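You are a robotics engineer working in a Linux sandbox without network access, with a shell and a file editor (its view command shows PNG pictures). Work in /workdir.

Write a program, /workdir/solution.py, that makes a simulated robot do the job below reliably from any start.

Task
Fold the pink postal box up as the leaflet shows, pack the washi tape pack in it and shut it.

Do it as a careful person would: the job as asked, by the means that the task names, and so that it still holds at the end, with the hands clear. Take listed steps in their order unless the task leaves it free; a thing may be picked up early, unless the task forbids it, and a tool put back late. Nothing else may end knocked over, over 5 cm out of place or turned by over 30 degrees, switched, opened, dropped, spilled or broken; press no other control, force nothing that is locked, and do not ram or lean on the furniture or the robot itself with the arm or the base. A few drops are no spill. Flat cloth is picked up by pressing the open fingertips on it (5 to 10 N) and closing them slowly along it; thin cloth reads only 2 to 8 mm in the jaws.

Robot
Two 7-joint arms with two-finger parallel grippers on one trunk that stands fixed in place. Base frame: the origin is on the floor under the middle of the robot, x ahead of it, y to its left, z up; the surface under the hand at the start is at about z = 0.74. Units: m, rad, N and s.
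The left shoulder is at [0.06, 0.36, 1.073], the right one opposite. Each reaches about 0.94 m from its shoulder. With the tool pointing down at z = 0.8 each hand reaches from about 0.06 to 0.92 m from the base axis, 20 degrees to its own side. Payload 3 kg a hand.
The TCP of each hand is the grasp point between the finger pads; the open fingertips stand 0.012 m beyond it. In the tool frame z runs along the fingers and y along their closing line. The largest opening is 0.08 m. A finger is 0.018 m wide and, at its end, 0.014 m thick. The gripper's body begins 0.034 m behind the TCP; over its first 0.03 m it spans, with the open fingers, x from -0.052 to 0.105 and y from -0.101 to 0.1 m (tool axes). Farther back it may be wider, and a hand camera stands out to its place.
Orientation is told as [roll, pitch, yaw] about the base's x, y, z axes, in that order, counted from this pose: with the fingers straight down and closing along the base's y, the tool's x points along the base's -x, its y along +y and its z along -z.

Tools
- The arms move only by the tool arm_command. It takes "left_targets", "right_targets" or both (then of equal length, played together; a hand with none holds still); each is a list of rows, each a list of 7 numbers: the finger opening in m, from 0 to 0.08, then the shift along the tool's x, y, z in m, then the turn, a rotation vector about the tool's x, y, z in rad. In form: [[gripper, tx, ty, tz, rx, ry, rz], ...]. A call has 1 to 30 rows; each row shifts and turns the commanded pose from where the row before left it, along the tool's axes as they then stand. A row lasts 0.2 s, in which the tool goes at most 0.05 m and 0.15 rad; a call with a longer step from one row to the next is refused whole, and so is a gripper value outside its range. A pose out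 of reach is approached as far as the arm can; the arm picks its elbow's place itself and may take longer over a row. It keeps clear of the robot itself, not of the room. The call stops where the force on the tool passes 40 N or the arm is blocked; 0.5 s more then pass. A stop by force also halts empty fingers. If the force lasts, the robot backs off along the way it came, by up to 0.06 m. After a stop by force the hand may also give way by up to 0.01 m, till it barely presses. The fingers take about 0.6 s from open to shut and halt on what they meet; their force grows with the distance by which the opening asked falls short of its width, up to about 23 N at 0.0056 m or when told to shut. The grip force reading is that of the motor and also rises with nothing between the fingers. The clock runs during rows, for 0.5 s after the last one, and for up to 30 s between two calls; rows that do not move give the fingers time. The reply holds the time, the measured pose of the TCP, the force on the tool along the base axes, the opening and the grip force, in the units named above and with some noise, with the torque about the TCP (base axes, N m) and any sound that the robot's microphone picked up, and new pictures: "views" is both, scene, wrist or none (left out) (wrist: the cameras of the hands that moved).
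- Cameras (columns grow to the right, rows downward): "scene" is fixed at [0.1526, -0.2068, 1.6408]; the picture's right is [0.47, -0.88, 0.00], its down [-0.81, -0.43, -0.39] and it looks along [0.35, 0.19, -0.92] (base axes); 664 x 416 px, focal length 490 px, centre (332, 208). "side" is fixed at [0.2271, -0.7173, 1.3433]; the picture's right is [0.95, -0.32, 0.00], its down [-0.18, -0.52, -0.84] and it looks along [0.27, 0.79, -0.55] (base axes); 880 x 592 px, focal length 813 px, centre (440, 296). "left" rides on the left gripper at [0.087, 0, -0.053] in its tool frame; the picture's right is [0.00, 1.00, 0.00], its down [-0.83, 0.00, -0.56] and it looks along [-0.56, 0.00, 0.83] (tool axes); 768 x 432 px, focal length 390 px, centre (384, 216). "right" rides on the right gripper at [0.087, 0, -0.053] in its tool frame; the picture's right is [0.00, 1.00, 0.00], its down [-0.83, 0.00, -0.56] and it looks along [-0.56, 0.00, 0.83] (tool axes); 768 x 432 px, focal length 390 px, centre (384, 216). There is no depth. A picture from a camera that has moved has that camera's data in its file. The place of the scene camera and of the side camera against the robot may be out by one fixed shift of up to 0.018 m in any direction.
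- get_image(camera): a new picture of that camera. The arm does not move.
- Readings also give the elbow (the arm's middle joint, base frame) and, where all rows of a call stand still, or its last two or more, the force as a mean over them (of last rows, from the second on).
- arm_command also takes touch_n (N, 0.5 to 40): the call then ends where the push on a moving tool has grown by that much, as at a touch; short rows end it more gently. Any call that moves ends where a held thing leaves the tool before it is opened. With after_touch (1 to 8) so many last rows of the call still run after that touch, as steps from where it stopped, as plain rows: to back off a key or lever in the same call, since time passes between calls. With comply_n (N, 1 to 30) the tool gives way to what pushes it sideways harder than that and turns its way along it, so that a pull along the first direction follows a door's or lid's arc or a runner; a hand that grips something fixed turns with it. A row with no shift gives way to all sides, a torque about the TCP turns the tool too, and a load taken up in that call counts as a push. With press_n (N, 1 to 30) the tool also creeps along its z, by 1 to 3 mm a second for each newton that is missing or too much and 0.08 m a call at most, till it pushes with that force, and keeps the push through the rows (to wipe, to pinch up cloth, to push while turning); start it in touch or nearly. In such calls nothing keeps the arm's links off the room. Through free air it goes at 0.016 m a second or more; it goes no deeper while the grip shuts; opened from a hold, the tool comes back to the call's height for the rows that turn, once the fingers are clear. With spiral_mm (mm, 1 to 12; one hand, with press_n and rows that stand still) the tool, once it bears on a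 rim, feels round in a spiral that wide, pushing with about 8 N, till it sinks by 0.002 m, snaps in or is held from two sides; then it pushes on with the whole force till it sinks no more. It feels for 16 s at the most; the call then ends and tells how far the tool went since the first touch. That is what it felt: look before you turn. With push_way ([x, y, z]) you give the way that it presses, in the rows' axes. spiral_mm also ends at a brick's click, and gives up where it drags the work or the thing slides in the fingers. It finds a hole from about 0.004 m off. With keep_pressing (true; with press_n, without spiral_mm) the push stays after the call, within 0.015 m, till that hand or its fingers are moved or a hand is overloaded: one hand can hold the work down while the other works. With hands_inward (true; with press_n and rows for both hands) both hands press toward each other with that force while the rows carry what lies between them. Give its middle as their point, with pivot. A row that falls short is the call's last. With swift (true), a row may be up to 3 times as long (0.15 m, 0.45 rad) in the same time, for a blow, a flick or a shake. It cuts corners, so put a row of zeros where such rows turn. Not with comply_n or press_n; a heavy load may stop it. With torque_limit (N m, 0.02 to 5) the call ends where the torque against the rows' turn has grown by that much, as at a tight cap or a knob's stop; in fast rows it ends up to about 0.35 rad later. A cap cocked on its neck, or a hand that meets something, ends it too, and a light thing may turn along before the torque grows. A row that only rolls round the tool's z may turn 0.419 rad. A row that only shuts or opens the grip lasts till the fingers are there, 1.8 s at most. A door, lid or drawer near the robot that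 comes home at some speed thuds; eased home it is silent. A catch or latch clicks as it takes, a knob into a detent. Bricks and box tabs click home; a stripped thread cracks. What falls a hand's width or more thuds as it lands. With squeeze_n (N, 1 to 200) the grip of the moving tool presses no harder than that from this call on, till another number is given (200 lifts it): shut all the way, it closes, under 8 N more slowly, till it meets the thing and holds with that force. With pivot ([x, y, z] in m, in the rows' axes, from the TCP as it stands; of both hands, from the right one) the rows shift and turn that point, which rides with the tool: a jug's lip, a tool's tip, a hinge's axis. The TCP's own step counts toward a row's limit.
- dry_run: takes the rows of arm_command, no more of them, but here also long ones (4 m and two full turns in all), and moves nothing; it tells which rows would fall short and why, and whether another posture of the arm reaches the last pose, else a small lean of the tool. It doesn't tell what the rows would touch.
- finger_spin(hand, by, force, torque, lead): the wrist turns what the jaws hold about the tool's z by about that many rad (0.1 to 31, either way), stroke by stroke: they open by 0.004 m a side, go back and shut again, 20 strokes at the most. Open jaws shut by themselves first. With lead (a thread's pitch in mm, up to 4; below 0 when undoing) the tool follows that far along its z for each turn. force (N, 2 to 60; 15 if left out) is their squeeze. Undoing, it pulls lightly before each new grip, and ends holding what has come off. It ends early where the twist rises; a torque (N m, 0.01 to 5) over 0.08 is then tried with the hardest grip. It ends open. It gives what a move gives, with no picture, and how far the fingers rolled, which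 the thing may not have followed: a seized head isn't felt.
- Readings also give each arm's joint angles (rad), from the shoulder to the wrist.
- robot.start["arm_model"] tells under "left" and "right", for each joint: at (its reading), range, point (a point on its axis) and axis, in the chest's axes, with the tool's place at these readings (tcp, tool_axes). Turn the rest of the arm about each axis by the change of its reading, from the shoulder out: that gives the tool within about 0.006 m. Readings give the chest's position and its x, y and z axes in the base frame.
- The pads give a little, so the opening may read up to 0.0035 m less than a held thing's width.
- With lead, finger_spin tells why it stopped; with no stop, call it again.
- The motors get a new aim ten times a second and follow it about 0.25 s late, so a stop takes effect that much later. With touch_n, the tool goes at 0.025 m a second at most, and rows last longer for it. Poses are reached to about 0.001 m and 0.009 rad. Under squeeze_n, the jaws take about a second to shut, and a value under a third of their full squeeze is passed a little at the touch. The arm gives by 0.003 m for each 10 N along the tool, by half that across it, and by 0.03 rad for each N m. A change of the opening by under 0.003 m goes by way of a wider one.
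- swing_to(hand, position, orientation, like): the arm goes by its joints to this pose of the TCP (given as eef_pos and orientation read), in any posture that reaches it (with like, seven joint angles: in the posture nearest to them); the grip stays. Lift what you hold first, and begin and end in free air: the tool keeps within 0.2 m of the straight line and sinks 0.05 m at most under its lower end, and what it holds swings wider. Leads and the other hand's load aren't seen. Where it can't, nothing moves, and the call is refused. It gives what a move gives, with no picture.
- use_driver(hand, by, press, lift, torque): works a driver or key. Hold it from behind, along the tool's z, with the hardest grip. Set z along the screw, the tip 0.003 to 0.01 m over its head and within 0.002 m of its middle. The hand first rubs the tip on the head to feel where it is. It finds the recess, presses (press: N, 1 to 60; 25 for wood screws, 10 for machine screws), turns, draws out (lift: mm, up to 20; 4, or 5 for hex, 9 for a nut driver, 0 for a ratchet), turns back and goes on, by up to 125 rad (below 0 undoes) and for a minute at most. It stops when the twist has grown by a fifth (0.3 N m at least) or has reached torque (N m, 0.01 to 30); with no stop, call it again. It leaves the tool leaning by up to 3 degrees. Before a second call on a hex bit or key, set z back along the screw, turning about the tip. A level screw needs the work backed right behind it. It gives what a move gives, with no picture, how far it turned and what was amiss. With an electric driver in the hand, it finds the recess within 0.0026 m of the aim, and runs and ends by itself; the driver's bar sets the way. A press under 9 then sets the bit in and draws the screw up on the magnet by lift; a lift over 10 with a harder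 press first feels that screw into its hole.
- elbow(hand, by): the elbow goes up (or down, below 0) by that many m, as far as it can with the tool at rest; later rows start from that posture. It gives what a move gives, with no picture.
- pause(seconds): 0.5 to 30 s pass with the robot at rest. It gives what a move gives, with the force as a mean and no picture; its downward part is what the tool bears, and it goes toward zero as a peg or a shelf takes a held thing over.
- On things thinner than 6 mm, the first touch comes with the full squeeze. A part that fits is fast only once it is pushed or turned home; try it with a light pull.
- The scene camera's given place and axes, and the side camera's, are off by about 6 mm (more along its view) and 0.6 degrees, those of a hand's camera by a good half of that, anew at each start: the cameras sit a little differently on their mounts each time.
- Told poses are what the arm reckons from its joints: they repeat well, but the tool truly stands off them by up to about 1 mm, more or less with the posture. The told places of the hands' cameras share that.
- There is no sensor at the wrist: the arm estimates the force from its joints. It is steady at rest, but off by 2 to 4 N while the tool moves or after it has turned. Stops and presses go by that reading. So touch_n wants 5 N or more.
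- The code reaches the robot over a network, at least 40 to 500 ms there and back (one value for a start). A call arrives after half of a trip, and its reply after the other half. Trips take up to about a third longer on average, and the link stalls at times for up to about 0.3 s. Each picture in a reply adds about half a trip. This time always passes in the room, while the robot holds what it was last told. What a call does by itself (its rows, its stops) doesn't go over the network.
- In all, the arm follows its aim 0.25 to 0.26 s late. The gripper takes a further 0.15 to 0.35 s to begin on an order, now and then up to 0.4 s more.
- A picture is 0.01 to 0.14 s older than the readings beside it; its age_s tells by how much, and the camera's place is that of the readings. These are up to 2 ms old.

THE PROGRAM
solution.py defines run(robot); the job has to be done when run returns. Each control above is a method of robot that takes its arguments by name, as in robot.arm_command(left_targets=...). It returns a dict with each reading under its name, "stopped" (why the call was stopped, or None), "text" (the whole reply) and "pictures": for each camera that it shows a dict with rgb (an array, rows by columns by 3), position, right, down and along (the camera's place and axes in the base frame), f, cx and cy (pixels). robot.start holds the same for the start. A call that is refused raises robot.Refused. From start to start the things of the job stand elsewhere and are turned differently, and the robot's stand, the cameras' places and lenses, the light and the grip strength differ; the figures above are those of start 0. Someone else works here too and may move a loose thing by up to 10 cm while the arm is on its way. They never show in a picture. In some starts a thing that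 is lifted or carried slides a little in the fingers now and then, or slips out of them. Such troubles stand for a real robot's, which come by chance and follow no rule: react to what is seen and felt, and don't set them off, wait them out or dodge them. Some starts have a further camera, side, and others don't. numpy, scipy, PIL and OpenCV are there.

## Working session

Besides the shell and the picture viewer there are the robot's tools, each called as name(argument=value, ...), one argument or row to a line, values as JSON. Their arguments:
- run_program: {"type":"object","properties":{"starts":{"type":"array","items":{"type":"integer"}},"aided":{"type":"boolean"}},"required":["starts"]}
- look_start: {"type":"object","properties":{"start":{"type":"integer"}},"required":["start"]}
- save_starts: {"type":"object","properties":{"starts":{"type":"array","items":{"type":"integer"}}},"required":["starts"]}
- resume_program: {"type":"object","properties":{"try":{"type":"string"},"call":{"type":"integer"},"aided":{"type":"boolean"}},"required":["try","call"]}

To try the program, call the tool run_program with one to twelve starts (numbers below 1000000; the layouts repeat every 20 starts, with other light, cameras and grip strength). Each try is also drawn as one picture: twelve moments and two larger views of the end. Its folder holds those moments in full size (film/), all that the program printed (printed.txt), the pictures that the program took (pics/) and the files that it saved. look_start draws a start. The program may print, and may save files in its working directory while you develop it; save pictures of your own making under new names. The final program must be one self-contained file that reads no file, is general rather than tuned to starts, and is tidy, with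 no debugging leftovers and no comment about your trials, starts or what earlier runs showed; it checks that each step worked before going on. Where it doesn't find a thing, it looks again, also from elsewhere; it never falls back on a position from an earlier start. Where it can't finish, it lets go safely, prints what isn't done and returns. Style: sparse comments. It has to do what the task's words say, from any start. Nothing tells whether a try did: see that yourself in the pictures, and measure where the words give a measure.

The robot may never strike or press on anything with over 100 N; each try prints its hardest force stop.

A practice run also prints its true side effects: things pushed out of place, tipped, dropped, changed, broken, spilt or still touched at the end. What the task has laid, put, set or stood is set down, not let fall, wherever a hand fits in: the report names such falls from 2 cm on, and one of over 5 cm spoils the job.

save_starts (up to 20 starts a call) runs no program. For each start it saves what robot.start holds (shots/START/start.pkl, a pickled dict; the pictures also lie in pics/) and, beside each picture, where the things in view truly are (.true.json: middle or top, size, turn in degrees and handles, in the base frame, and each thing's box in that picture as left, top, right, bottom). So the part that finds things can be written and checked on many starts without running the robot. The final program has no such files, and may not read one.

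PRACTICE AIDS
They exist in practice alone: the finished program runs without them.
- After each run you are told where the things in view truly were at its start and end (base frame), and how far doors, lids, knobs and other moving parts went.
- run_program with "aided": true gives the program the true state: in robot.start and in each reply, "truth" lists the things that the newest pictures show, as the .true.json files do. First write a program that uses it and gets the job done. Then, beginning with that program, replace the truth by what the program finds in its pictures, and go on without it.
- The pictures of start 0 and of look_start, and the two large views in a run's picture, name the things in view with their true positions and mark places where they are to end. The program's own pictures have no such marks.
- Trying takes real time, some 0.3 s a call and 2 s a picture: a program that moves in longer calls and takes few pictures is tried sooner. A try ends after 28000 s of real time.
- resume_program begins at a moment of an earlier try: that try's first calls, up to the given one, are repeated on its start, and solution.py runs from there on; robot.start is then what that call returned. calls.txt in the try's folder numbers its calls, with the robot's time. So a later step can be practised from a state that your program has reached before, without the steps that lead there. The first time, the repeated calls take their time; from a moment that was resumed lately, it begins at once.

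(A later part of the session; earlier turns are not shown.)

```bash
cd /workdir && cat src/b_arms.py src/c_eyes.py
```

```text
# Arms

class Chain:
    """One arm's joints."""

    def __init__(self, model, chest):
        self.zero = np.array(model['at'])
        self.limits = np.transpose(model['range'])
        self.points = put(chest, np.multiply(model['point'], 1000))
        axes = np.array(model['axis']) @ chest[:3, :3].T
        self.axes = axes / norm(axes, axis=1)[:, None]
        tool_axes = Rotation.from_matrix(np.transpose(model['tool_axes'])).as_matrix()
        self.tcp = chest @ frame(np.multiply(model['tcp'], 1000), tool_axes)

    def forward(self, q):
        m, points, axes = np.eye(4), [], []
        for point, axis, angle in zip(self.points, self.axes, np.degrees(q - self.zero)):
            points.append(put(m, point))
            axes.append(m[:3, :3] @ axis)
            m = m @ turn(axis, angle, point)
        return m @ self.tcp, np.array(points), np.array(axes)

    def posture(self, goal):
        """Joint angles that reach the goal with the elbow a little outward, or None."""
        outward = np.sign(self.points[0, 1]) * np.cross(Z, put(goal, (0, 0, -210)) - self.points[0])
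        outward /= norm(outward)
        for roll in (-.8, -2.8, 1.2):
            q = np.array([-.5, .3, 1., 2.3, -.4, .9, roll])
            for weight in [.1] * 60 + [0] * 20:
                m, p, a = self.forward(q)
                miss = np.r_[goal[:3, 3] - m[:3, 3], 300 * rotvec(goal @ inv(m)),
                             weight * (110 - outward @ (p[3] - p[0]))]
                if np.abs(miss).max() < .3:
                    return q
                elbow = np.cross(a, p[3] - p) @ outward * (np.arange(7) < 3)
                slope = np.c_[np.cross(a, m[:3, 3] - p), 300 * a, weight * elbow]
                step = np.linalg.solve(slope @ slope.T + 30 * np.eye(7), slope @ miss)
                q = np.clip(q + np.clip(step, -.3, .3), self.limits[0] + .05, self.limits[1] - .05)
        return None


class Arms:
    """Moves the hands through poses that are given in the box's frame."""

    NOISE = np.diag([.6] * 3 + [.004] * 3) ** 2

    def __init__(self, robot):
        self.robot = robot
        self.reply = start = robot.start
        chest = frame(np.multiply(start['chest position'], 1000),
                      Rotation.from_matrix(np.transpose(start['chest axes'])).as_matrix())
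        self.chains = {h: Chain(start['arm_model'][h], chest) for h in SIDE}
        self.box = lying(0, 0, 0)
        self.aim, self.doubt, self.held = {}, {}, {}
        self.opening = {h: min(80, self.width(h)) for h in SIDE}
        for h in SIDE:
            self.resync(h)

    def width(self, h):
        return self.reply[f'{h}_grip_width'] * 1000

    def reading(self, h):
        axes = Rotation.from_euler('xyz', self.reply[f'{h}_orientation']).as_matrix() @ DOWN
        return frame(np.multiply(self.reply[f'{h}_eef_pos'], 1000), axes)

    def aimed(self, h):
        return inv(self.box) @ self.aim[h] @ inv(TCP)

    def actual(self, h):
        return inv(self.box) @ self.reading(h) @ inv(TCP)

    def resync(self, h, slack=0):
        self.aim[h] = self.reading(h)
        self.doubt[h] = self.NOISE + np.diag([slack ** 2] * 3 + [0] * 3)

    def track(self, h, moved, free):
        """Rows count from the commanded pose, which isn't told: estimate it from free-air readings."""
        lever = np.eye(6)
        lever[:3, 3:] = np.cross(moved, np.eye(3))
        self.doubt[h] = doubt = lever @ self.doubt[h] @ lever.T + self.NOISE / 100
        if free:
            aim, seen = self.aim[h], self.reading(h)
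            miss = np.r_[seen[:3, 3] - aim[:3, 3], rotvec(seen @ inv(aim))]
            trust = inv(doubt + self.NOISE)
            if miss @ trust @ miss > 40:
                return self.resync(h)
            step = doubt @ trust @ miss
            self.aim[h] = frame(aim[:3, 3] + step[:3], spin(step[3:]) @ aim[:3, :3])
            self.doubt[h] = doubt - doubt @ trust @ doubt

    def call(self, control, **arguments):
        try:
            self.reply = getattr(self.robot, control)(**arguments)
        except self.robot.Refused as refusal:
            raise Trouble(str(refusal))
        return self.reply['text']

    def check_grips(self):
        for h, least in self.held.items():
            if self.width(h) < least:
                raise Trouble(f'the {h} hand has lost its grip')

    def subdivide(self, ways, step, swivel):
        paths = {h: [(self.aim[h], self.opening[h])] for h in ways}
        for stops in zip(*ways.values()):
            legs = {}
            for h, stop in zip(ways, stops):
                start, opening = paths[h][-1]
                pose, opening = stop if isinstance(stop, tuple) else (stop, opening)
                leg = inv(start) @ self.box @ pose @ TCP
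                legs[h] = (start, leg[:3, 3], rotvec(leg), opening)
            count = int(np.ceil(max(max(1, norm(d) / step, norm(r) / swivel) for _, d, r, _ in legs.values())))
            for h, (start, d, r, opening) in legs.items():
                paths[h] += [(start @ frame(d * t, spin(r * t)), opening) for t in np.arange(1, count + 1) / count]
        return {h: path[1:] for h, path in paths.items()}

    def play(self, ways, step=40, swivel=.14, free=(), **options):
        """Takes each hand through its poses, or pairs of pose and opening; returns what was told."""
        paths, told = self.subdivide(ways, step, swivel), ''
        while any(paths.values()):
            rows, before, done = {}, dict(self.aim), 30
            for h, path in paths.items():
                for pose, opening in path[:done]:
                    leg = inv(self.aim[h]) @ pose
                    row = np.r_[np.clip(opening, 0, 80) / 1000, leg[:3, 3] / 1000, rotvec(leg)]
                    rows.setdefault(f'{h}_targets', []).append(row.tolist())
                    self.aim[h], self.opening[h] = pose, opening
            text = self.call('arm_command', **rows, **options)
            told += text
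            if self.reply['stopped'] or 'out of reach' in text:
                for h in SIDE if 'limit' in text else ways:
                    self.resync(h)
                if 'touch_n' in options:
                    break
                if not self.reply['stopped']:
                    raise OutOfReach('a pose is out of reach')
                if 'left the tool' not in text:
                    raise Trouble(self.reply['stopped'])
                # A flap that leaves the fingers ends a call too.
                row = re.search(r'stopped in row (\d+)', text)
                done = max(1, int(row[1]) - 1) if row else done
            else:
                for h in ways:
                    if 'press_n' in options:
                        self.resync(h, 10)
                    self.track(h, (self.aim[h] - before[h])[:3, 3], h in free)
            self.check_grips()
            paths = {h: path[done:] for h, path in paths.items()}
        return told

    def go(self, h, *stops, **options):
        return self.play({h: stops}, **options)

    def fly(self, h, *stops, **options):
        """Like go, for a move that ends in free air."""
        return self.go(h, *stops, free=[h], **options)

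    def grip(self, h, opening):
        self.held.pop(h, None)
        self.go(h, (self.aimed(h), opening))

    def seize(self, h, least, most):
        self.grip(h, 0)
        if not least < self.width(h) < most:
            raise Trouble(f'the {h} hand has missed its grip')
        self.held[h] = least

    def press(self, h, force, rows=10, opening=None, **options):
        stop = self.aimed(h), self.opening[h] if opening is None else opening
        return self.go(h, *[stop] * rows, press_n=force, **options)

    def wait(self, seconds):
        self.call('pause', seconds=seconds)
        self.check_grips()

    def within_reach(self, h, pose, nearest=310):
        """The pose, moved along the table so that its wrist is neither too near its shoulder nor too far."""
        way = (put(pose, -220 * Z) - put(inv(self.box), self.chains[h].points[0])) * (1, 1, 0)
        return frame(way * (np.clip(norm(way), nearest, 795) / norm(way) - 1)) @ pose

    def rise(self, h, height=130):
        here = self.aimed(h)
        with suppress(OutOfReach):
            self.fly(h, up(45) @ here, self.within_reach(h, up(height) @ here))

    def swing(self, h, pose):
        pose = self.within_reach(h, pose)
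        goal = self.box @ pose @ TCP
        posture = self.chains[h].posture(goal)
        if posture is None:
            return self.fly(h, pose)
        try:
            self.call('swing_to', hand=h, position=(goal[:3, 3] / 1000).tolist(), like=posture.tolist(),
                      orientation=Rotation.from_matrix(goal[:3, :3] @ DOWN).as_euler('xyz').tolist())
        except Trouble:
            return self.fly(h, pose)
        self.resync(h)
        if self.reply['stopped']:
            raise Trouble(self.reply['stopped'])

    def park(self, h):
        self.swing(h, inv(self.box) @ tool((430, -400 * SIDE[h], TABLE + 220), -135 * SIDE[h]))


# Pictures

def outline_points(spacing=6):
    """Points round all panels: each one's panel, its place in the blank and the outline's direction there."""
    rows = []
    for number, (*_, outline) in enumerate(PANELS.values()):
        for start, end in zip(np.array(outline), np.roll(outline, -1, axis=0)):
            length = norm(end - start)
            count = round(length / spacing)
            rows += [(number, *start + (end - start) * (i + .5) / count, 1, 1, *(end - start) / length, 0, 0)
                     for i in range(count)]
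    rows = np.array(rows)
    return rows[:, 0].astype(int), rows[:, 1:5, None], rows[:, 5:, None]


OWNER, POINTS, DIRECTIONS = outline_points()


class Shape:
    """The box in the room, with its creases at given angles."""

    def __init__(self, box, angles):
        self.box, self.angles = box, angles
        self.frames = box @ np.array(list(folded(**angles).values()))
        frames = self.frames[OWNER, :3]
        self.points, self.along, self.face = (frames @ POINTS)[..., 0], (frames @ DIRECTIONS)[..., 0], frames[..., 2]


def dots(a, b):
    return (a * b).sum(-1, keepdims=True)


class Picture:
    """A camera's picture, read at points in the room."""

    def __init__(self, shot, mount, robot_spheres, subject):
        axes = Rotation.from_matrix(np.transpose([shot['right'], shot['down'], shot['along']])).as_matrix()
        self.told, self.mount = frame(np.multiply(shot['position'], 1000), axes), mount
        self.f, self.centre = shot['f'], np.float32([shot['cx'] - .5, shot['cy'] - .5])
        self.colour = np.log(cv2.GaussianBlur(np.float32(shot['rgb']), (0, 0), .7) + 8)
        # Shade and warm or cool light leave this tint alone: it is high on pink and low on green.
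        tint = self.colour @ np.float32([1, -2, 1])
        red = self.colour[..., 0]
        self.tint = tint - np.percentile(tint[red >= np.percentile(red, 30)], 12)
        self.clear = np.ones_like(tint)
        for centre, radius in robot_spheres:
            seen = put(inv(self.pose), centre)
            if seen[2] > max(1.6 * radius, .5 * norm(seen)) and norm(seen) < norm(subject - self.pose[:3, 3]) + 110:
                size = self.f * radius * norm(seen) / seen[2] ** 2
                cv2.circle(self.clear, self.pixels(centre).astype(int).tolist(), int(size), 0, -1)
        self.pink = np.float32(np.clip(self.tint / .4, .15, 1) - .6) * self.clear

    @property
    def pose(self):
        return self.told @ frame(self.mount[:3], spin(np.radians(self.mount[3:])))

    def pixels(self, points):
        seen = put(inv(self.pose), points)
        return seen[..., :2] / np.maximum(seen[..., 2:], 5) * self.f + self.centre

    def read(self, layer, points):
        pixels = np.float32(self.pixels(points) * len(layer) / len(self.pink))
        values = cv2.remap(layer, pixels.reshape(-1, *pixels.shape[-2:]), None, cv2.INTER_LINEAR)
        return values.reshape(pixels.shape[:-1] + layer.shape[2:])

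    def cover(self, shape, fineness=1):
        cover = np.zeros(np.multiply(self.pink.shape, fineness), np.uint8)
        for m, (*_, outline) in zip(shape.frames, PANELS.values()):
            corners = self.pixels(put(m, [(u, v, 1) for u, v in outline]))
            cv2.fillPoly(cover, [np.int32(np.round(8 * fineness * corners))], 1, shift=3)
        return cover

    def edges(self, shape):
        """Outline points on the faces in view, their outward normals across the view, and which show their cut."""
        rays, outward = shape.points - self.pose[:3, 3], np.cross(shape.along, shape.face)
        normals = np.cross(shape.along, rays)
        normals *= np.sign(dots(normals, outward)) / norm(normals, axis=1)[:, None]
        return shape.points - shape.face * np.sign(dots(shape.face, rays)), normals, dots(outward, rays)[:, 0] < 0

    def across(self, layer, points, normals, offsets):
        return self.read(layer, points + np.multiply.outer(offsets, normals))

    def silhouette(self, shape):
        points, normals, _ = self.edges(shape)
        inside, *outside = self.across(self.cover(shape, 3), shape.points, normals, [-4, 1.2, 3, 6])
        clear = self.across(self.clear, points, normals, [-4, 4]).min(0)
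        return points, normals, (inside == 1) & (sum(outside) == 0) & (clear > .9)

    def gaps(self, shape, reach):
        """How far outside the shape's silhouette the card's edge lies, where one is found within reach."""
        points, normals, expected = self.silhouette(shape)
        offsets = np.arange(-reach - 2, reach + 2.1, .5)
        pink = self.across(self.pink, points, normals, offsets)
        fall = sum(pink[4 - i:len(pink) - 4 - i] - pink[4 + i:len(pink) - 4 + i] for i in (1, 2, 4)) / 3
        best = (fall * (1 - .4 * np.abs(offsets[4:-4, None]) / reach)).argmax(0)
        found = expected & (fall.max(0) > .22) & (best > 0) & (best < len(fall) - 1)
        weights = np.clip(fall, 1e-3, 1) ** 4 * (np.abs(np.arange(len(fall))[:, None] - best) < 5)
        return offsets[4:-4] @ weights / weights.sum(0), normals, expected, found

    def support(self, shape, names):
        """The pink area that the shape explains, with a bonus for these panels' cut edges on pink ground."""
        area = (self.cover(shape) * self.pink).sum() * (norm((self.pose - shape.box)[:3, 3]) / self.f) ** 2
        points, normals, cut = self.edges(shape)
        pink = self.across(self.pink, points, normals, [-3, 0, 1, 2, 5])
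        line = np.clip(np.minimum(pink[0], pink[4]) - pink[1:4].min(0), 0, .4)
        return area + 100 * line[cut & np.isin(OWNER, [list(PANELS).index(name) for name in names])].sum()


def scan(pose, probes, reach, step, turns):
    """The pose, shifted and turned, at which the probes (picture, layer, points, weights) add up highest."""
    offsets = np.arange(-reach, reach + .1, step)
    shifts = np.array([(x, y, 0) for x in offsets for y in offsets])
    scores = np.array([sum(picture.read(layer, put(pose @ turn(Z, angle), points) + shifts[:, None]) @ weights
                           for picture, layer, points, weights in probes) for angle in turns])
    angle, place = np.unravel_index(scores.argmax(), scores.shape)
    return frame(shifts[place]) @ pose @ turn(Z, turns[angle]), scores.max()


def seek(pictures, shape, reach, swivel):
    probes = []
    for picture in pictures:
        points, normals, _ = picture.edges(shape)
        outer = picture.across(picture.cover(shape), points, normals, [4, 9]).max(0) < .5
        points, normals = points[outer][::3], normals[outer][::3]
        pairs = put(inv(shape.box), np.r_[points - 9 * normals, points + 9 * normals])
        probes.append((picture, picture.pink, pairs, np.repeat([1, -1], len(points))))
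    return Shape(scan(shape.box, probes, reach, 10, np.arange(-swivel, swivel + 1, 5))[0], shape.angles)


def fit(pictures, shape, slack, mounts=()):
    """Draws the silhouette onto the card's edges; `slack` tells how far each crease may be from its angle."""
    def state(x):
        for (mount, _), values in zip(mounts, x[3 + len(slack):].reshape(-1, 6)):
            mount[:] = values
        angles = {name: shape.angles[name] + change for name, change in zip(slack, x[3:])}
        return Shape(shape.box @ shift(*x[:2]) @ turn(Z, x[2]), shape.angles | angles)

    def seen(x):
        points = state(x).points
        return np.array([put(inv(picture.pose), points) for picture in pictures])

    spread = np.r_[8, 8, 4, list(slack.values()), np.ravel([spread for _, spread in mounts])]
    x = np.r_[np.zeros(3 + len(slack)), np.ravel([mount for mount, _ in mounts])]
    for reach in (16, 12, 9, 6, 4, 3, 3):
        gaps, normals, _, found = map(np.array, zip(*[picture.gaps(state(x), reach) for picture in pictures]))
        normals = normals @ np.array([picture.pose[:3, :3] for picture in pictures])
        here = seen(x)
        slopes = np.array([dots(seen(x + step) - here, normals)[found, 0] for step in .1 * np.eye(len(x))]) / .1
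        trust, step = 1 / (1 + (here[found, 2] / 300) ** 2), np.zeros_like(x)
        for _ in range(4):
            weighted = slopes * trust / (1 + ((gaps[found] - step @ slopes) * 3 / reach) ** 2) ** 2
            step = np.linalg.solve(weighted @ slopes.T + np.diag(spread ** -2.), weighted @ gaps[found] - x / spread ** 2)
        x = x + step
    return state(x)


def agreement(pictures, shape):
    """The share of the silhouette in view that lies on an edge of the card."""
    _, _, expected, found = map(np.array, zip(*[picture.gaps(shape, 3.5) for picture in pictures]))
    return found.sum() / max(expected.sum(), 80)


def sweep(pictures, shape, names):
    """Tries these creases through their whole range, the first two also together."""
    def best(*choices):
        trials = [Shape(shape.box, shape.angles | dict(choice)) for choice in product(*choices)]
        return max([shape, *trials], key=lambda trial: sum(picture.support(trial, names) for picture in pictures)
                   - sum(abs(trial.angles[name] - shape.angles[name]) for name in names))

    def span(name, step):
        low, high = {'lid': (-110, 98), 'back': (0, 110)}.get(name, (-15, 140))
        return [(name, angle) for angle in range(low, high, step)]

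    if len(names) > 1:
        shape = best(*[span(name, 10) for name in names[:2]])
    for name in names:
        shape = best(span(name, 2))
    return shape


def spot_pack(pictures, pose, reach, least=.35):
    """The pack's pose, by its red, green and lilac rolls, or None."""
    ring = np.array([(cos(a), sin(a), 0) for a in range(0, 360, 20)])
    points, weights = np.r_[14 * ring, 17.3 * ring, 9 * ring] + 18 * Z, np.repeat([1, 1, -2], 18) / 36
    green, others = [], []
    for picture in pictures:
        blue = picture.colour[..., 2] - picture.colour[..., 1]
        green += [(picture, np.clip(-picture.tint / .3, -.2, 1), points, .4 * weights)]
        others += [(picture, np.clip(picture.tint / .5, 0, 1), points - 39.5 * X, .2 * weights),
                   (picture, np.clip((blue - np.median(blue)) / .35, 0, 1), points + 39.5 * X, .4 * weights)]
    pose, _ = scan(pose, green, reach, 4, [0])
    pose, _ = scan(pose, green + others, 6, 2, np.arange(0, 360, 4))
    pose, score = scan(pose, green + others, 2, .5, np.arange(-3, 3.1, .5))
    SCORES.append(score)
    return pose if score > least else None


def table_edge(pictures, places, ends, axis):
    """The first of these places along the axis where the colour changes all the way between those ends."""
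    lines, steps, seen = np.linspace(*ends, 50) + np.multiply.outer(places, axis)[:, None], 0, 30
    for picture in pictures:
        sides = [lines + offset * axis for offset in (-3, 3)]
        bare = np.prod([picture.read(picture.pink, side) < -.15 for side in sides], axis=0)
        step = norm(np.subtract(*[picture.read(picture.colour, side) for side in sides]), axis=2)
        steps, seen = steps + (bare * np.tanh(step / .5)).sum(1), seen + bare.sum(1)
    steps = steps / seen
    if steps.max() < .3:
        raise Trouble("the table's edge isn't seen")
    first = np.argmax(steps > .55 * steps.max())
    return places[first + steps[first:first + 8].argmax()]

SCORES = []

class Eyes(Arms):
    """Keeps track of the box, its creases, the pack and the table's front edge and left end."""

    def __init__(self, robot):
        super().__init__(robot)
        self.mounts = {camera: np.zeros(6) for camera in ('scene', L, R)}
        self.angles = dict.fromkeys(PANELS, 0.)
        self.locked = set()
        self.edge = self.end = self.pack = None

    def spheres(self):
        """Spheres that enclose both arms."""
        for h, chain in self.chains.items():
            _, joints, axes = chain.forward(np.array(self.reply[f'{h}_joint angles']))
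            hand, half = self.reading(h) @ inv(TCP), self.width(h) / 2
            limbs = [(joints[[0, 3]], 85), (joints[[3, 4]], 70), ((joints[3], joints[4] + 70 * SIDE[h] * axes[5]), 65)]
            limbs += [(put(hand, ends), radius) for *ends, radius in (
                (-270 * Z, -110 * Z, 54), ((0, -82, -76), (0, 82, -76), 40), ((87, 0, -64), (87, 0, -70), 28))]
            for s in (-1, 1):
                limbs += [(put(hand, [(0, s * (half + 7), -8), (0, s * (half + 7), -14)]), 14.5),
                          (put(hand, [(0, s * (half + 11), -24), (0, s * (half + 15), -44)]), 16)]
            for ends, radius in limbs:
                yield from ((centre, radius) for centre in np.linspace(*ends, 8))

    def snap(self, *hands):
        spheres = list(self.spheres())
        return [Picture(self.robot.get_image(camera=camera)['pictures'][camera], self.mounts[camera], spheres,
                        self.box[:3, 3]) for camera in ('scene', *hands)]

    def around(self, h, azimuth, centre, radius, height, lean=0):
        x, y, z = put(self.box, centre)
        spot = x + radius * cos(azimuth), y + radius * sin(azimuth), z + height
        pose = self.within_reach(h, inv(self.box) @ tool(spot, azimuth, lean, azimuth))
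        if not near(self.aimed(h), pose, 30, 12):
            self.swing(h, pose)

    def view(self, *hands, aside=0, low=False):
        """Takes these hands to where their cameras see the box from either side."""
        askew = wrap(yaw_of(self.box) + 90)
        if len(hands) > 1 and self.aim[R][1, 3] + self.aim[L][1, 3] > 2 * self.box[1, 3]:
            hands = R, L
        for h in hands:
            azimuth = askew * (abs(askew) < 55) - (90 + aside) * SIDE[h]
            if low:
                self.around(h, azimuth, 20 * Y, 190, np.clip(self.aimed(h)[2, 3], 125, 260), 42)
                self.fly(h, (up(125 - self.aimed(h)[2, 3]) @ self.aimed(h), 80))
            else:
                self.around(h, azimuth, 30 * Y, 185, 235 + abs(aside), 10)

    def slack(self, find):
        slack = {}
        for name, (parent, *_) in PANELS.items():
            walled_in = name.split()[0] in self.locked and 'wing' not in name
            if (self.angles[name] or parent in slack or name in find) and not walled_in:
                slack[name] = 1 if self.locked and name in ('front', 'back') else 4
        return slack

    def look(self, *hands, **aims):
        """Measures the box anew. The creases in `aims` have been worked on and may be anywhere."""
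        def match(start):
            shape = fit(pictures, start, slack)
            if loose := [name for name in aims if slack.get(name, 0) > 1]:
                shape = fit(pictures, sweep(pictures, Shape(shape.box, start.angles), loose), slack)
            return agreement(pictures, shape), shape

        pictures, slack = self.snap(*hands), self.slack(aims)
        best = match(Shape(self.box, self.angles | aims))
        for enough, angles, reach, swivel in ((.85, self.angles | aims, 120, 30), (.7, self.angles, 200, 180)):
            if best[0] < enough:
                best = max(best, match(seek(pictures, Shape(self.box, angles), reach, swivel)), key=lambda m: m[0])
        SCORES.append((*best, pictures))
        if best[0] < .62:
            raise Trouble("the box isn't seen as expected")
        self.box, self.angles = best[1].box, best[1].angles

    def find_pack(self):
        """Looks for the pack, if need be with the left hand elsewhere."""
        for move in (lambda h: None, self.view, self.park):
            move(L)
            if (pack := spot_pack(self.snap(L), lying(self.edge + 250, self.end - 290, 0), 320)) is not None:
                self.pack = pack
                return
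        raise Trouble("the pack isn't seen")

    def survey(self):
        """Finds the flat blank, calibrates the cameras on it, and finds the table's edges and the pack."""
        for mount in self.mounts.values():
            mount[:] = 0
        self.box = lying(520, -80, -90)
        pictures = self.snap(L, R)
        for h in SIDE:
            self.park(h)
        scene, close = self.snap(), []
        self.box = seek(pictures + scene, Shape(self.box, self.angles), 300, 180).box
        for azimuth in (50, 140):
            for h in SIDE:
                self.around(h, -azimuth * SIDE[h], 60 * Y, 190, 235)
            pictures = self.snap(L, R)
            scene, close = scene + pictures[:1], close + pictures[1:]
        shape = seek(close, Shape(self.box, self.angles), 50, 10)
        self.mounts['scene'][:3] = (shape.box - seek(scene, shape, 50, 0).box)[:3, 3] @ scene[0].told[:3, :3]
        spreads = {'scene': (12, .7), L: (3.5, .4), R: (3.5, .4)}
        shape = fit(scene + close, shape, {}, [(self.mounts[name], np.repeat(spreads[name], 3)) for name in spreads])
        SCORES.append((agreement(close, shape), shape, close))
        if min(agreement([picture], shape) for picture in close) < .6 or agreement(scene, shape) < .7:
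            raise Trouble("the flat blank isn't seen")
        self.box = shape.box
        x, y, _ = put(self.box, 70 * Y)
        pictures = scene + close
        self.edge = table_edge(pictures, x - np.arange(50, 400), [(0, y - 300, TABLE), (0, y + 150, TABLE)], X)
        self.end = table_edge(pictures, y + np.arange(90, 550), [(self.edge + d, 0, TABLE) for d in (10, 380)], Y)
        self.find_pack()
```

```bash
cd /workdir && head -c 29000 src/d_job.py
```

```text
# The job

def flap(name, slope, along):
    """A frame on the crease of a wing or the tuck flap, x along the flat flap, for a lid at that slope."""
    lid = folded(back=84, lid=slope - 84)['lid']
    if name == 'tuck':
        return lid @ shift(along, 206, 1) @ turn(Z, 90)
    return lid @ shift(82.5 * SIDE[name], 101.4 + along, 1) @ turn(Z, 90 - 90 * SIDE[name])


def hook(crease, length, angle, s, slack=0):
    """One pad under the flap's edge and the other fingertip on its face."""
    lean = 35 - .35 * angle
    gap = (15 * cos(lean + angle) + 1.8) / sin(lean + angle)
    edge = length * cos(angle), 0, length * sin(angle)
    return crease @ tool(edge, -90 * s, lean, 0, (0, s * (.9 - gap / 2), -15)), gap + slack


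def poke(crease, angle, s, radius=31):
    """The outer fingertip behind the raised flap."""
    spot = radius * cos(angle) + sin(angle), 0, radius * sin(angle) - cos(angle)
    return crease @ tool(spot, -90 * s, np.interp(angle, [80, 120], [10, 0]), 0, (0, -9 * s, 0)), 18


def on_edge(h, u, v=-53.5, lean=22):
    """A pinch on the front wall from above, leaning toward the hand's own side."""
    return tool((u * SIDE[h], v, 28), 90 - 90 * SIDE[h], lean, 90 - 90 * SIDE[h])


class Job(Eyes):
    def __init__(self, robot):
        super().__init__(robot)
        self.holder = self.grasp = self.resting = None

    def work(self):
        def fold(name, do, low, **aims):
            crease = next(iter(aims))
            return f'folding the {name}', do, lambda: low < self.angles[crease] < 125, aims

        def ear(h, end):
            return fold(f'{h} {end} ear in', lambda: self.fold_ear(h, end), 68, **{f'{h} {end} ear': 87})

        def side(h):
            aims = {f'{h} {part}': 90 for part in ('wall', 'rim', 'lining')} | {'back': 84}
            return f'locking the {h} side wall', lambda: self.fold_side(h), lambda: h in self.locked, aims

        def wing(h):
            return fold(f'{h} lid wing', lambda: self.fold_wing(h), 76, **{f'{h} wing': 95, 'lid': -70})

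        steps = [
            ('finding the box and the pack', self.survey, lambda: self.pack is not None, {}),
            ('moving the pack aside', self.clear_pack, self.pack_is_aside, {}),
            fold('front wall', self.fold_front, 72, front=88),
            fold('back wall', self.fold_back, 68, back=82, lid=-60),
            ear(R, 'back'), ear(R, 'front'), ear(L, 'back'), ear(L, 'front'), side(L), side(R), wing(R), wing(L),
            ('packing the washi tape', self.pack_tape, self.pack_is_in, {}),
            fold('tuck flap and the lid up', self.raise_lid, -35, lid=-4, tuck=60, back=89),
            ('shutting the lid', self.shut_lid, lambda: self.slope() > 177, {'lid': 90, 'tuck': 90, 'back': 90}),
        ]
        for number, step in enumerate(steps):
            if not self.attempt(*step):
                raise Unfinished(', '.join(name for name, *_ in steps[number:]))

    def attempt(self, name, do, done, aims):
        """Does a step and checks it; after trouble, lets go and looks before trying again."""
        troubles = 0
        for _ in range(10):
            try:
                if troubles:
                    self.withdraw()
                else:
                    do()
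                if troubles or aims:
                    self.review(aims, aside=(0, 0, 30, -25)[troubles % 4])
                if done():
                    return True
                print(f'{name}: not done yet')
                troubles = 0
            except Trouble as trouble:
                print(f'{name}: {trouble}')
                troubles += 1
        return False

    def review(self, aims, aside):
        hands = [h for h in SIDE if h != self.holder]
        self.view(*hands, aside=aside, low='tuck' in aims and not aside)
        if self.edge is not None:
            self.look(*hands, **aims)

    def slope(self):
        return self.angles['back'] + self.angles['lid']

    # Holding the box

    def spot(self, x, nearest, farthest, yaw=-90, inset=275):
        """A place for the box: near x, within those distances of the table's edge, and clear of its end."""
        y = min(-40, self.end - inset)
        return lying(np.clip(x, self.edge + nearest, self.edge + farthest), y, yaw)

    def offered(self, h, place, wrist):
        """The place, turned toward this hand until its wrist gets to that point of the box's frame."""
        for angle in range(0, 48, 3):
            turned = place @ turn(Z, -angle * SIDE[h])
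            if norm((put(turned, (*wrist, 0)) - self.chains[h].points[0])[:2]) < 775:
                break
        return turned

    def hover(self, h, pose):
        """Goes to a pose over the box and looks, until the box is where the hand expects it."""
        for _ in range(4):
            self.swing(h, pose)
            expected = self.aimed(h)
            self.look(L, R)
            if norm((self.aimed(h) - expected)[:3, 3]) < 15:
                return
        raise Trouble("the box doesn't stay where it is")

    def hold(self, h, grasp, place):
        """Holds the box by a wall at that place, with the other hand looking on."""
        if self.holder != h or not np.allclose(grasp, self.grasp):
            self.release()
            self.view(OTHER[h])
            self.hover(h, up(130) @ grasp)
            self.fly(h, (up(60) @ grasp, 40), up(30) @ grasp, grasp, step=25)
            self.seize(h, .8, 10)
            self.holder, self.grasp, self.resting = h, grasp, self.box @ grasp
        self.carry(place)
        self.view(OTHER[h])
        self.look(OTHER[h])
        if norm((self.aimed(h) - grasp)[:3, 3]) > 12:
            raise Trouble('the box has slid in the fingers')

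    def carry(self, place):
        h, way = self.holder, inv(self.box) @ place
        if not near(self.box, place, 12):
            grasp = self.aimed(h)
            self.go(h, up(4) @ grasp, way @ up(4) @ grasp, way @ grasp, step=20, swivel=.08)
            self.box, self.resting = place, place @ grasp

    def release(self):
        h, self.holder = self.holder, None
        if h:
            self.grip(h, 30)
            self.rise(h)

    def withdraw(self):
        """Sets down what is held, lets go and takes both hands up."""
        self.held.clear()
        for h in sorted(SIDE, key=lambda hand: hand == self.holder):
            self.resync(h)
            here = self.aimed(h)
            if h == self.holder:
                if here[2, 3] > 34:
                    self.go(h, inv(self.box) @ self.resting, step=15, touch_n=15)
                self.release()
                continue
            if self.opening[h] == 0 and self.width(h) > 30:
                self.go(h, up(10 - here[2, 3]) @ here, step=5, touch_n=10)
            if self.width(h) > .5:
                self.grip(h, max(self.opening[h], self.width(h) + 12))
            if here[2, 3] < 190:
                with suppress(OutOfReach):
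                    self.fly(h, self.aimed(h) @ up(-50), step=15)
                self.rise(h, max(45, 200 - self.aimed(h)[2, 3]))

    # The pack

    def lift_pack(self):
        """Takes the pack across its middle with the left hand; returns that grasp."""
        def grasp():
            return inv(self.box) @ tool(self.pack[:3, 3] + 10 * Z, wrap(yaw_of(self.pack) - 105, 180) + 105)

        self.grip(L, 75)
        self.swing(L, up(150) @ grasp())
        before = self.pack
        self.find_pack()
        if norm((self.pack - before)[:3, 3]) > 15 or norm((self.aimed(L) - grasp())[:2, 3]) > 40:
            raise Trouble('the pack has moved')
        self.fly(L, up(40) @ grasp(), grasp(), step=30)
        self.seize(L, 36, 50)
        self.check_pack()
        return grasp()

    def check_pack(self):
        middle = frame(put(self.box, self.aimed(L)[:3, 3] - 10 * Z))
        pack = spot_pack(self.snap(L), middle, 20, .15)
        if pack is None or norm((pack - middle)[:3, 3]) > 13:
            raise Trouble("the pack isn't held by its middle")

    def set_pack(self, pose):
        self.go(L, pose, step=4)
        self.grip(L, 52)
        self.fly(L, up(150) @ pose)
        self.find_pack()

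    def siding(self):
        y = self.end - 52
        return min(self.edge + 340, 60 + np.sqrt(775 ** 2 - (360 - y) ** 2)), y

    def pack_is_aside(self):
        return norm(self.pack[:2, 3] - self.siding()) < 20 and abs(wrap(yaw_of(self.pack), 180)) < 20

    def clear_pack(self):
        self.find_pack()
        if self.pack_is_aside():
            return
        if not self.holder:
            self.park(R)
        grasp = self.lift_pack()
        goal = inv(self.box) @ tool((*self.siding(), TABLE + 9.5), 180)
        self.fly(L, up(14) @ grasp, up(14) @ goal, step=25)
        self.set_pack(goal)

    def pack_is_in(self):
        corners = put(inv(self.box) @ self.pack, [(u, v, 0) for u in (-62, 62) for v in (-22, 22)])
        return (np.abs(corners[:, :2]) < (88, 56)).all()

    def pack_tape(self):
        self.find_pack()
        place = self.spot(430, 105, 190, -90, max(275, self.end - self.pack[1, 3] + 225))
        if self.holder or not near(self.box, place, 25):
            self.hold(R, on_edge(R, 55), place)
        self.release()
        self.view(R)
        grasp = self.lift_pack()
        goal = tool((0, -1, 12), 180)
        self.fly(L, up(14) @ grasp, shift(-200, 0, 12) @ goal, step=25)
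        self.look(R)
        self.check_pack()
        self.fly(L, up(52) @ self.aimed(L), up(60) @ goal, up(8) @ goal, step=25)
        self.set_pack(goal)

    # The flat blank

    def slide(self, goal):
        """Cages the flat blank between two fingertips in opposite corners and slides it toward the goal."""
        def pin(h, box, corner, z, slack=6):
            camera = -160 * SIDE[h]
            c, s = abs(cos(camera - yaw_of(box))), abs(sin(camera - yaw_of(box)))
            spot = put(box, (*corner * (137 + slack + 8.6 * c + 13 * s, 52 + slack + 8.6 * s + 13 * c), z))
            x, y, _ = spot - self.chains[h].points[0]
            lean = (np.clip(np.hypot(x, y), 305, 785) - np.hypot(x, y)) / 3.8
            return inv(self.box) @ tool(spot + abs(lean) / 4 * Z, camera, lean, atan(y, x))

        def stage(t, angle):
            middle = put(self.box, 30 * Y) + (put(goal, 30 * Y) - put(self.box, 30 * Y)) * min(1, 1.5 * t)
            return lying(*middle[:2], yaw_of(self.box) + angle * t) @ shift(0, -30)

        wanted, distance, choices = wrap(yaw_of(goal) - yaw_of(self.box)), norm((goal - self.box)[:3, 3]), []
        for corner in np.array([(-1, 1), (-1, -1), (1, 1), (1, -1)]):
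            bearing = wrap(yaw_of(self.box) + atan(*corner[::-1] * (67, 152)) - 90)
            if abs(bearing) < 85:
                angle, lean = np.clip(bearing + wanted, -85, 85) - bearing, 0
                for t in np.linspace(0, 1, 11):
                    axes = [pin(h, stage(t, angle), -SIDE[h] * corner, 0)[:3, 2] for h in SIDE]
                    lean = max(lean, *[atan(norm(axis[:2]), -axis[2]) for axis in axes])
                    gain = t * (abs(angle) + distance / 4 + 10) - .1 * corner.prod() * wanted
                    choices += [(gain - lean / 2 - 20 * max(0, lean - 8), angle, t, corner)] * int(t > .15)
        _, angle, end, corner = max(choices, key=lambda choice: choice[0])
        corners = {L: corner, R: -corner}
        for h in SIDE:
            self.grip(h, 0)
        self.swing(R, pin(R, self.box, corners[R], 140))
        self.hover(L, pin(L, self.box, corners[L], 140))
        self.play({h: [pin(h, self.box, corners[h], z) for z in (30, 4)] for h in SIDE}, step=25, free=SIDE)
        level = {h: self.feel(h) + .8 for h in SIDE}
        if max(level.values()) > 2.3:
            raise Trouble('a fingertip has landed on the card')
        height = dict(level)
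        legs = int(np.ceil(end * (1.5 * distance + 3 * abs(angle)) / 45))
        for leg in range(legs + 1):
            stages = [stage(end * max(0, leg - part) / legs, angle) for part in (.67, .33, 0)]
            self.play({h: [pin(h, box, corners[h], height[h], 2) for box in stages] for h in SIDE}, step=8, free=SIDE)
            for h in SIDE:
                height[h] = level[h] + np.clip(.6 * (self.aimed(h) - self.actual(h))[2, 3], -.6, .6)
        self.box = stage(end, angle)
        for h in SIDE:
            self.rise(h)

    def feel(self, h, height=4):
        """How much higher than thought the table is under the hand."""
        above = self.aimed(h)
        if self.aim[h][0, 3] < self.edge + 5:
            return .3
        self.go(h, up(-height - 1.5) @ above, step=.4, touch_n=7)
        level = max(-1.2, height + (self.actual(h) - above)[2, 3])
        self.fly(h, above)
        return level

    def bring_to_edge(self):
        """Slides the blank until its front wall overhangs the table, so that a finger gets under it."""
        for _ in range(7):
            self.view(L, R)
            self.look(L, R)
            goal = self.spot(0, 76, 76)
            overhang = self.edge - put(self.box, (-40, -101.4, 0))[0]
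            askew = abs(wrap(yaw_of(self.box) + 90))
            if 15 < overhang - askew / 2 < 35 and askew < 10 and abs((self.box - goal)[1, 3]) < 40:
                return
            try:
                self.slide(goal if askew < 55 else self.spot(490, 70, 145, inset=310))
            except Trouble as trouble:
                print(f'sliding the blank: {trouble}')
                self.withdraw()
            self.clear_pack()
        raise Trouble("the blank doesn't come to the table's edge")

    # Folding: every crease is taken well past square, as the card springs back

    def fold_front(self):
        def finger(angle, radius):
            toe = -40, -53.5 - radius * cos(angle), .7 + radius * sin(angle)
            return tool(toe, 90, np.interp(angle, [0, 60], [25, 30]), -90, 8.7 * X)

        if self.angles['front'] < 20:
            self.bring_to_edge()
        thumb = tool((17, 38, 2), -90, 38, 90, -8.7 * X)
        self.grip(R, 80)
        self.hover(R, up(130) @ thumb)
        self.fly(R, up(25) @ thumb, up(3) @ thumb)
        self.press(R, 16, 5, push_way=(-self.aim[R][2, :3]).tolist(), keep_pressing=True)
        self.look(L)
        if norm((self.aimed(R) - thumb)[:3, 3]) > 10:
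            raise Trouble('the blank has moved')
        start = finger(-10 if self.angles['front'] < 20 else 12, 54)
        self.grip(L, 30)
        self.swing(L, shift(-90, 0, 150) @ start)
        self.fly(L, up(50) @ start, shift(0, -4, 16) @ start, start, step=20)
        if self.angles['front'] < 20:
            self.go(L, *[finger(*at) for at in ((-10, 45), (-5, 42.5), (3, 40.5), (13, 39.5))], step=3)
        self.go(L, *[finger(angle, 38) for angle in (*range(22, 143, 10), 147, 147, 147)], step=8)
        self.wait(10)
        self.fly(L, *[finger(angle, 38) for angle in range(132, 50, -15)], shift(-10, -10, 50) @ finger(57, 38),
                 self.within_reach(L, shift(-130, 0, 110) @ finger(57, 38)))
        self.rise(R)

    def fold_back(self):
        """The left hand lifts the blank by its front wall; the right takes a wing and pleats the back wall up."""
        def fork(p, slope, outward, dip, gap):
            return frame(p) @ turn(X, slope) @ turn(Z, -outward) @ turn(X, dip - 90) @ tool(
                (0, 0, 0), 0, at=(0, 1 - gap / 2, 0))

        def wing(height, slope, back=0, lid=0):
            return put(up(height) @ turn(X, slope, FRONT_CREASE) @ folded(back=back, lid=lid)['lid'], (102, 166, 1))

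        def pleat(backs, most=90, **options):
            ways = {L: [], R: []}
            for back in backs:
                height = np.interp(back, [20, 60], [20, 0])
                slope = np.interp(back, [4, 10, 40, 65], [18, 17, 7, 0])
                lid = min(most, np.interp(back, [4, 10, 20, 40, 65, 90, 110, 160], [6, 22, 28, 28, 8, -28, -55, -117]))
                ways[L].append(up(height) @ turn(X, np.interp(back, [60, 110], [0, 12]), FRONT_CREASE) @ grasp)
                ways[R].append(fork(wing(height, slope, back, lid), slope + back + lid, 25, 0, 2))
            self.play(ways, **options)

        def stage(t):
            """The blank's height and slope and the angles of its back wall and lid, as the fork comes up."""
            back, lid = self.angles['back'], self.angles['lid']
            if back < 8:
                return (1 - t) * np.array([110, -21.4, 0, 0]) + t * np.array([20, 18, 4, 6])
            more = max(45 - back, 8)
            return np.array([20 * t, 0, back + more * t, lid + max(0, 35 - back - more - lid) * t])

        def holding(t):
            return up(stage(t)[0]) @ turn(X, stage(0)[1] / 2 * (1 - t), FRONT_CREASE) @ grasp

        def lifting(t, gap=70):
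            u, v, z = wing(*stage(t))
            slope = max(-15, stage(t)[1:].sum())
            return fork((u, v, max(12, z - 18 * (1 - t))), slope, 90 - 65 * t, 54 * (1 - t), gap), gap

        self.hold(L, on_edge(L, -18, lean=11), self.offered(R, self.spot(370, 80, 140, -92), (195, 345)))
        grasp, under = self.aimed(L), lifting(0)[0]
        self.swing(R, shift(38, 0, 170 - under[2, 3]) @ under)
        self.play({L: [holding(0)], R: [(shift(38, 0, 47) @ under, 70)]}, free=[R])
        self.go(R, shift(33) @ under, shift(6) @ under, step=10)
        parts = np.linspace(0, 1, 13)[1:]
        self.play({L: [holding(t) for t in parts], R: [lifting(t) for t in parts]})
        self.go(R, *[lifting(1, gap) for gap in (55, 40, 25, 12, 5)], step=8)
        self.seize(R, .6, 5)
        reached = stage(1)[2]
        upright = max(60, reached)
        pleat([back for back in (7, *range(10, 60, 10)) if back > reached] + [upright], touch_n=20)
        if self.reply['stopped']:
            # The base has touched down early, so the wall has slid in the fingers.
            grasp = up((self.aimed(L) - grasp)[2, 3]) @ grasp
        pleat([*np.linspace(upright, 110, 6)[1:], *np.linspace(120, 158, 6)])
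        self.wait(30)
        pleat(np.linspace(150, 90, 7), -55)
        self.go(L, grasp)
        self.grip(R, 50)
        self.fly(R, shift(60) @ self.aimed(R), shift(60, 0, 80) @ self.aimed(R))

    def hold_for(self, h, inset=350, wrist=(0, 0)):
        """The other hand holds the box where this one has room to work on its side."""
        yaw, inset = (-90, inset) if h == L else (-70, 275)
        self.hold(OTHER[h], on_edge(OTHER[h], 55), self.offered(h, self.spot(430, 105, 190, yaw, inset), wrist))
        if h == L and not self.locked:
            self.clear_pack()

    def fold_ear(self, h, end):
        s, e = SIDE[h], 1 if end == 'back' else -1

        def finger(angle, off=0):
            normal = np.array([s * sin(angle), e * cos(angle), 0])
            lean = s * (27 - angle / 30), 5 + 3 * normal[1] if e > 0 else 6 * normal[1]
            radius = np.interp(angle, [0, 90], [41, 33]) + off / 2
            spot = s * (88.4 + radius * cos(angle)), e * (54 - radius * sin(angle)), 14 + angle / 50
            camera = -90 + s * (e > 0) * np.interp(angle, [60, 150], [18, 0])
            return tool(spot + normal * (np.abs(normal) @ (12, 8.6, 0) + 1 + off), camera, norm(lean), atan(*lean[::-1]))

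        self.hold_for(h)
        start = finger(0, 19 + 6 * e)
        self.swing(h, up(90) @ start @ up(-70))
        self.fly(h, (start @ up(-70), 0))
        self.go(h, start, *[finger(angle) for angle in (*range(0, 90, 15), *np.linspace(90, 152, 6))])
        self.wait(3)
        self.fly(h, *[finger(angle) for angle in np.linspace(132, 60, 5)], finger(60) @ up(-70),
                 up(70) @ finger(60) @ up(-70))

    def fold_side(self, h):
        s, holder = SIDE[h], OTHER[h]

        def finger(u, z, lean, gap=0, depth=13):
            return tool((s * u, -15, z), -90, lean, 90 - 90 * s, (0, s * (gap / 2 + depth), 0)), gap

        def under(roll):
            u, z = 279 * cos(roll) - 188, 279 * sin(roll)
            return finger(u + np.sqrt(97 ** 2 - (54 - z) ** 2) - 7.5, 26, 32)

        def rolled(roll):
            return turn(Y, -s * roll, (-188 * s, 0, 0)) @ grasp

        self.hold_for(h)
        grasp = self.aimed(holder)
        self.swing(h, finger(215, 170, 33)[0])
        # Tilting the box lets the finger under the wall, which then rides up on it.
        self.play({holder: [rolled(8)], h: [finger(215, 70, 33)]}, free=[h])
        self.go(h, finger(205, 24, 32), finger(179, 24, 32), step=12)
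        self.play({holder: [rolled(roll) for roll in range(7, -1, -1)], h: [under(roll) for roll in range(7, -1, -1)]})
        self.go(h, *[finger(83.2 + 97 * cos(a), 97 * sin(a) - 28, 32) for a in range(38, 75, 6)])
        self.go(h, finger(103, 71, 29), finger(97, 77, 25), finger(91, 82, 21))
        self.go(h, *[finger(88 - 40 * sin(a), 52 + 34 * cos(a), 20 - a / 10) for a in range(10, 61, 10)])
        # The fingers straddle the doubled wall, squeeze it and press its tabs home.
        self.go(h, *[finger(62, z, 13, gap, 0) for z, gap in ((66, 10), (65, 25), (65, 40), *[(64, 54)] * 3)])
        self.go(h, *[finger(62, z, lean, gap, 0) for z, lean, gap in (
            (58, 13, 54), (53, 13, 54), (51, 13, 48), (49, 13, 42), (48, 12, 36), (47, 12, 36), (36, 9, 36),
            (19, 0, 36), (12, 0, 36))], step=6)
        heard = self.go(h, *[finger(92.5 - gap, 12, 0, gap, 0) for gap in (30, 24, 18, 13, 7.3, 7.3, 7.3)])
        for u, gap in ((85, 7.6), (85.8, 6), (84.2, 7.6), (86.6, 6), (85, 9), (86, 3)):
            if 'click' not in heard:
                heard += self.go(h, finger(u, 7, 0, gap, 0))
                heard += self.go(h, *[finger(u, -6, 0, gap, 0)] * 8, step=.7, touch_n=36)
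        self.go(h, finger(85, 9, 0, 7.6, 0))
        self.grip(h, 20)
        self.fly(h, finger(78, 90, 0, 20, 0), finger(130, 160, 0, 20, 0))
        if 'click' in heard:
            self.locked.add(h)

    def fold_wing(self, h):
        def crease(angle=0, low=85, high=130):
            return flap(h, np.interp(angle, [low, high], [12, -19]), 60)

        s = SIDE[h]
        self.hold_for(h, 270, (45 * s, 200))
        start, opening = hook(crease(), 44, 0, s, 40)
        self.swing(h, up(110) @ start)
        self.fly(h, (up(70) @ start, opening))
        self.go(h, start, *[hook(crease(), 39.5, 0, s, slack) for slack in (40, 25, 12, 4)], step=20)
        self.go(h, *[hook(crease(), 39.5, angle, s) for angle in np.linspace(0, 66, 8)])
        self.go(h, *[poke(crease(angle), angle, s, 19 + angle / 10) for angle in np.linspace(80, 110, 4)])
        self.go(h, *[poke(crease(angle), angle, s) for angle in np.linspace(120, 162, 6)])
        self.wait(5)
        self.go(h, *[poke(crease(angle, 105, 140), angle, s) for angle in np.linspace(150, 80, 6)])
        self.fly(h, up(60) @ self.aimed(h), shift(40 * s, 0, 100) @ self.aimed(h))

    def raise_lid(self):
        """Takes the tuck flap, squares the back wall through the lid, folds the flap and pulls the lid upright."""
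        def by_flap(slope, tuck, push=5):
            edge = 26 * cos(tuck), 0, 26 * sin(tuck)
            return shift(0, -push) @ flap('tuck', slope, -45) @ tool(edge, 90, 90 - tuck)

        def scoop(slope, radius=130, gap=64):
            return tool((-45, 57 + radius * cos(slope), 49 + radius * sin(slope)), 180, 30, 90, (0, gap / 2, 0)), gap

        place = self.offered(L, self.spot(400, 110, 135, -75, 205), (-45, 330))
        self.hold(R, tool((88.3, -33, 32), -90, 20, -90), place)
        self.swing(L, up(110) @ scoop(3, 160)[0])
        self.fly(L, (up(70) @ scoop(3, 160)[0], 64), scoop(3, 160))
        self.go(L, scoop(4, 145), scoop(6), scoop(15), scoop(25), scoop(35, gap=40), scoop(45, gap=24),
                (by_flap(50, 10, 0), 12), step=15)
        self.seize(L, .6, 5)
        self.go(L, *[by_flap(50 - 30 * t, 10 + 70 * t, 0) for t in np.linspace(0, 1, 7)])
        self.go(L, by_flap(20, 80, 16), by_flap(20, 80, 16), step=4)
        self.go(L, *[by_flap(20, tuck) for tuck in np.linspace(85, 122, 6)])
        self.wait(2)
        self.go(L, *[by_flap(slope, 142 - slope) for slope in np.linspace(26, 106, 11)])
        self.wait(8)
        self.go(L, *[by_flap(slope, 142 - slope) for slope in (99, 92, 86)])
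        self.grip(L, 30)
        self.fly(L, self.aimed(L) @ up(-30), shift(-100, 0, 20) @ self.aimed(L) @ up(-40))
        self.release()

    def shut_lid(self):
        def astride(slope, tuck=132, radius=22):
            """One fingertip on the tuck flap and the other as far down the lid."""
            spot = put(folded(back=90, lid=slope - 90, tuck=tuck)['tuck'], (0, 206 + radius, 0))
            gap = radius * sin(tuck) / cos(24) + np.interp(tuck, [60, 100], [20, 1.6])
            return tool(spot, 0, slope - 114, -90, (0, gap / 2, 0)) @ flip, gap

        def on_lid(slope, lean, gap):
            spot = put(folded(back=90, lid=slope - 90)['lid'], (0, 184, 0))
            return tool(spot, 0, lean, -90, (0, -gap / 2, 0)) @ flip, gap

        h = L if norm(put(self.box, 215 * Y)[:2] - self.chains[L].points[0, :2]) < 790 else R
        flip = turn(Z, 180 * (h == L))
        slope, tuck = self.slope(), self.angles['tuck']
        if slope < 158:
            start = astride(slope, tuck - 25, 27)
            self.rise(h, 135)
            self.hover(h, up(110) @ start[0])
            self.fly(h, start)
            self.go(h, *[astride(slope + 4 * t, tuck + (132 - tuck) * t, 27 - 5 * t) for t in np.linspace(0, 1, 7)])
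            # Held past square, the flap comes down behind the front wall, and its spring then keeps the lid shut.
            self.go(h, *[up(np.interp(angle, [92, 115, 135, 155], [0, 3, 3, 0])) @ astride(angle)[0]
                         for angle in (*np.linspace(slope + 8, 155, 10), 159, 163)])
            self.go(h, *[on_lid(*stop) for stop in ((163, 42, 22), (163, 35, 26), (164, 28, 31), (165, 21, 40),
                                                    (167, 13, 52), (170, 6, 56), (175, 3, 56), (180, 3, 56))])
        else:
            self.hover(h, up(130) @ on_lid(slope, 3, 56)[0])
            self.fly(h, on_lid(slope - 8, 3, 56))
            self.go(h, on_lid(181, 3, 56), step=4)
        self.wait(5 if slope < 158 else 30)
        self.fly(h, up(10) @ self.aimed(h), up(130) @ self.aimed(h))


def run(robot):
    job = Job(robot)
    try:
        job.work()
        print('The box is folded, packed and shut.')
    except Unfinished as rest:
        try:
            job.withdraw()
        except Trouble as trouble:
            print(f'letting go: {trouble}')
        print(f'Not done: {rest}.')
```

```bash
cd /workdir && tail -c +29001 src/d_job.py
```

```text
(no output)
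```

```bash
cd /workdir && for s in 72 79; do echo "== $s"; grep -n -B14 -A6 "SAID packing the washi tape: the" runs/086_start$s/printed.txt | cut -c1-200; done; echo == 75; grep -n -B12 -A14 "SAID moving the pack aside: stopped" runs/086_start75/printed.txt | cut -c1-220; ls runs/086_start75
```

```text
== 72
== 79
== 75
calls.txt
film
film.png
log.txt
looks.pkl
pics
printed.txt
solution.py
state0.pkl
state103.pkl
state128.pkl
state148.pkl
state158.pkl
state18.pkl
state186.pkl
state203.pkl
state233.pkl
state265.pkl
state280.pkl
state306.pkl
state332.pkl
state365.pkl
state53.pkl
```

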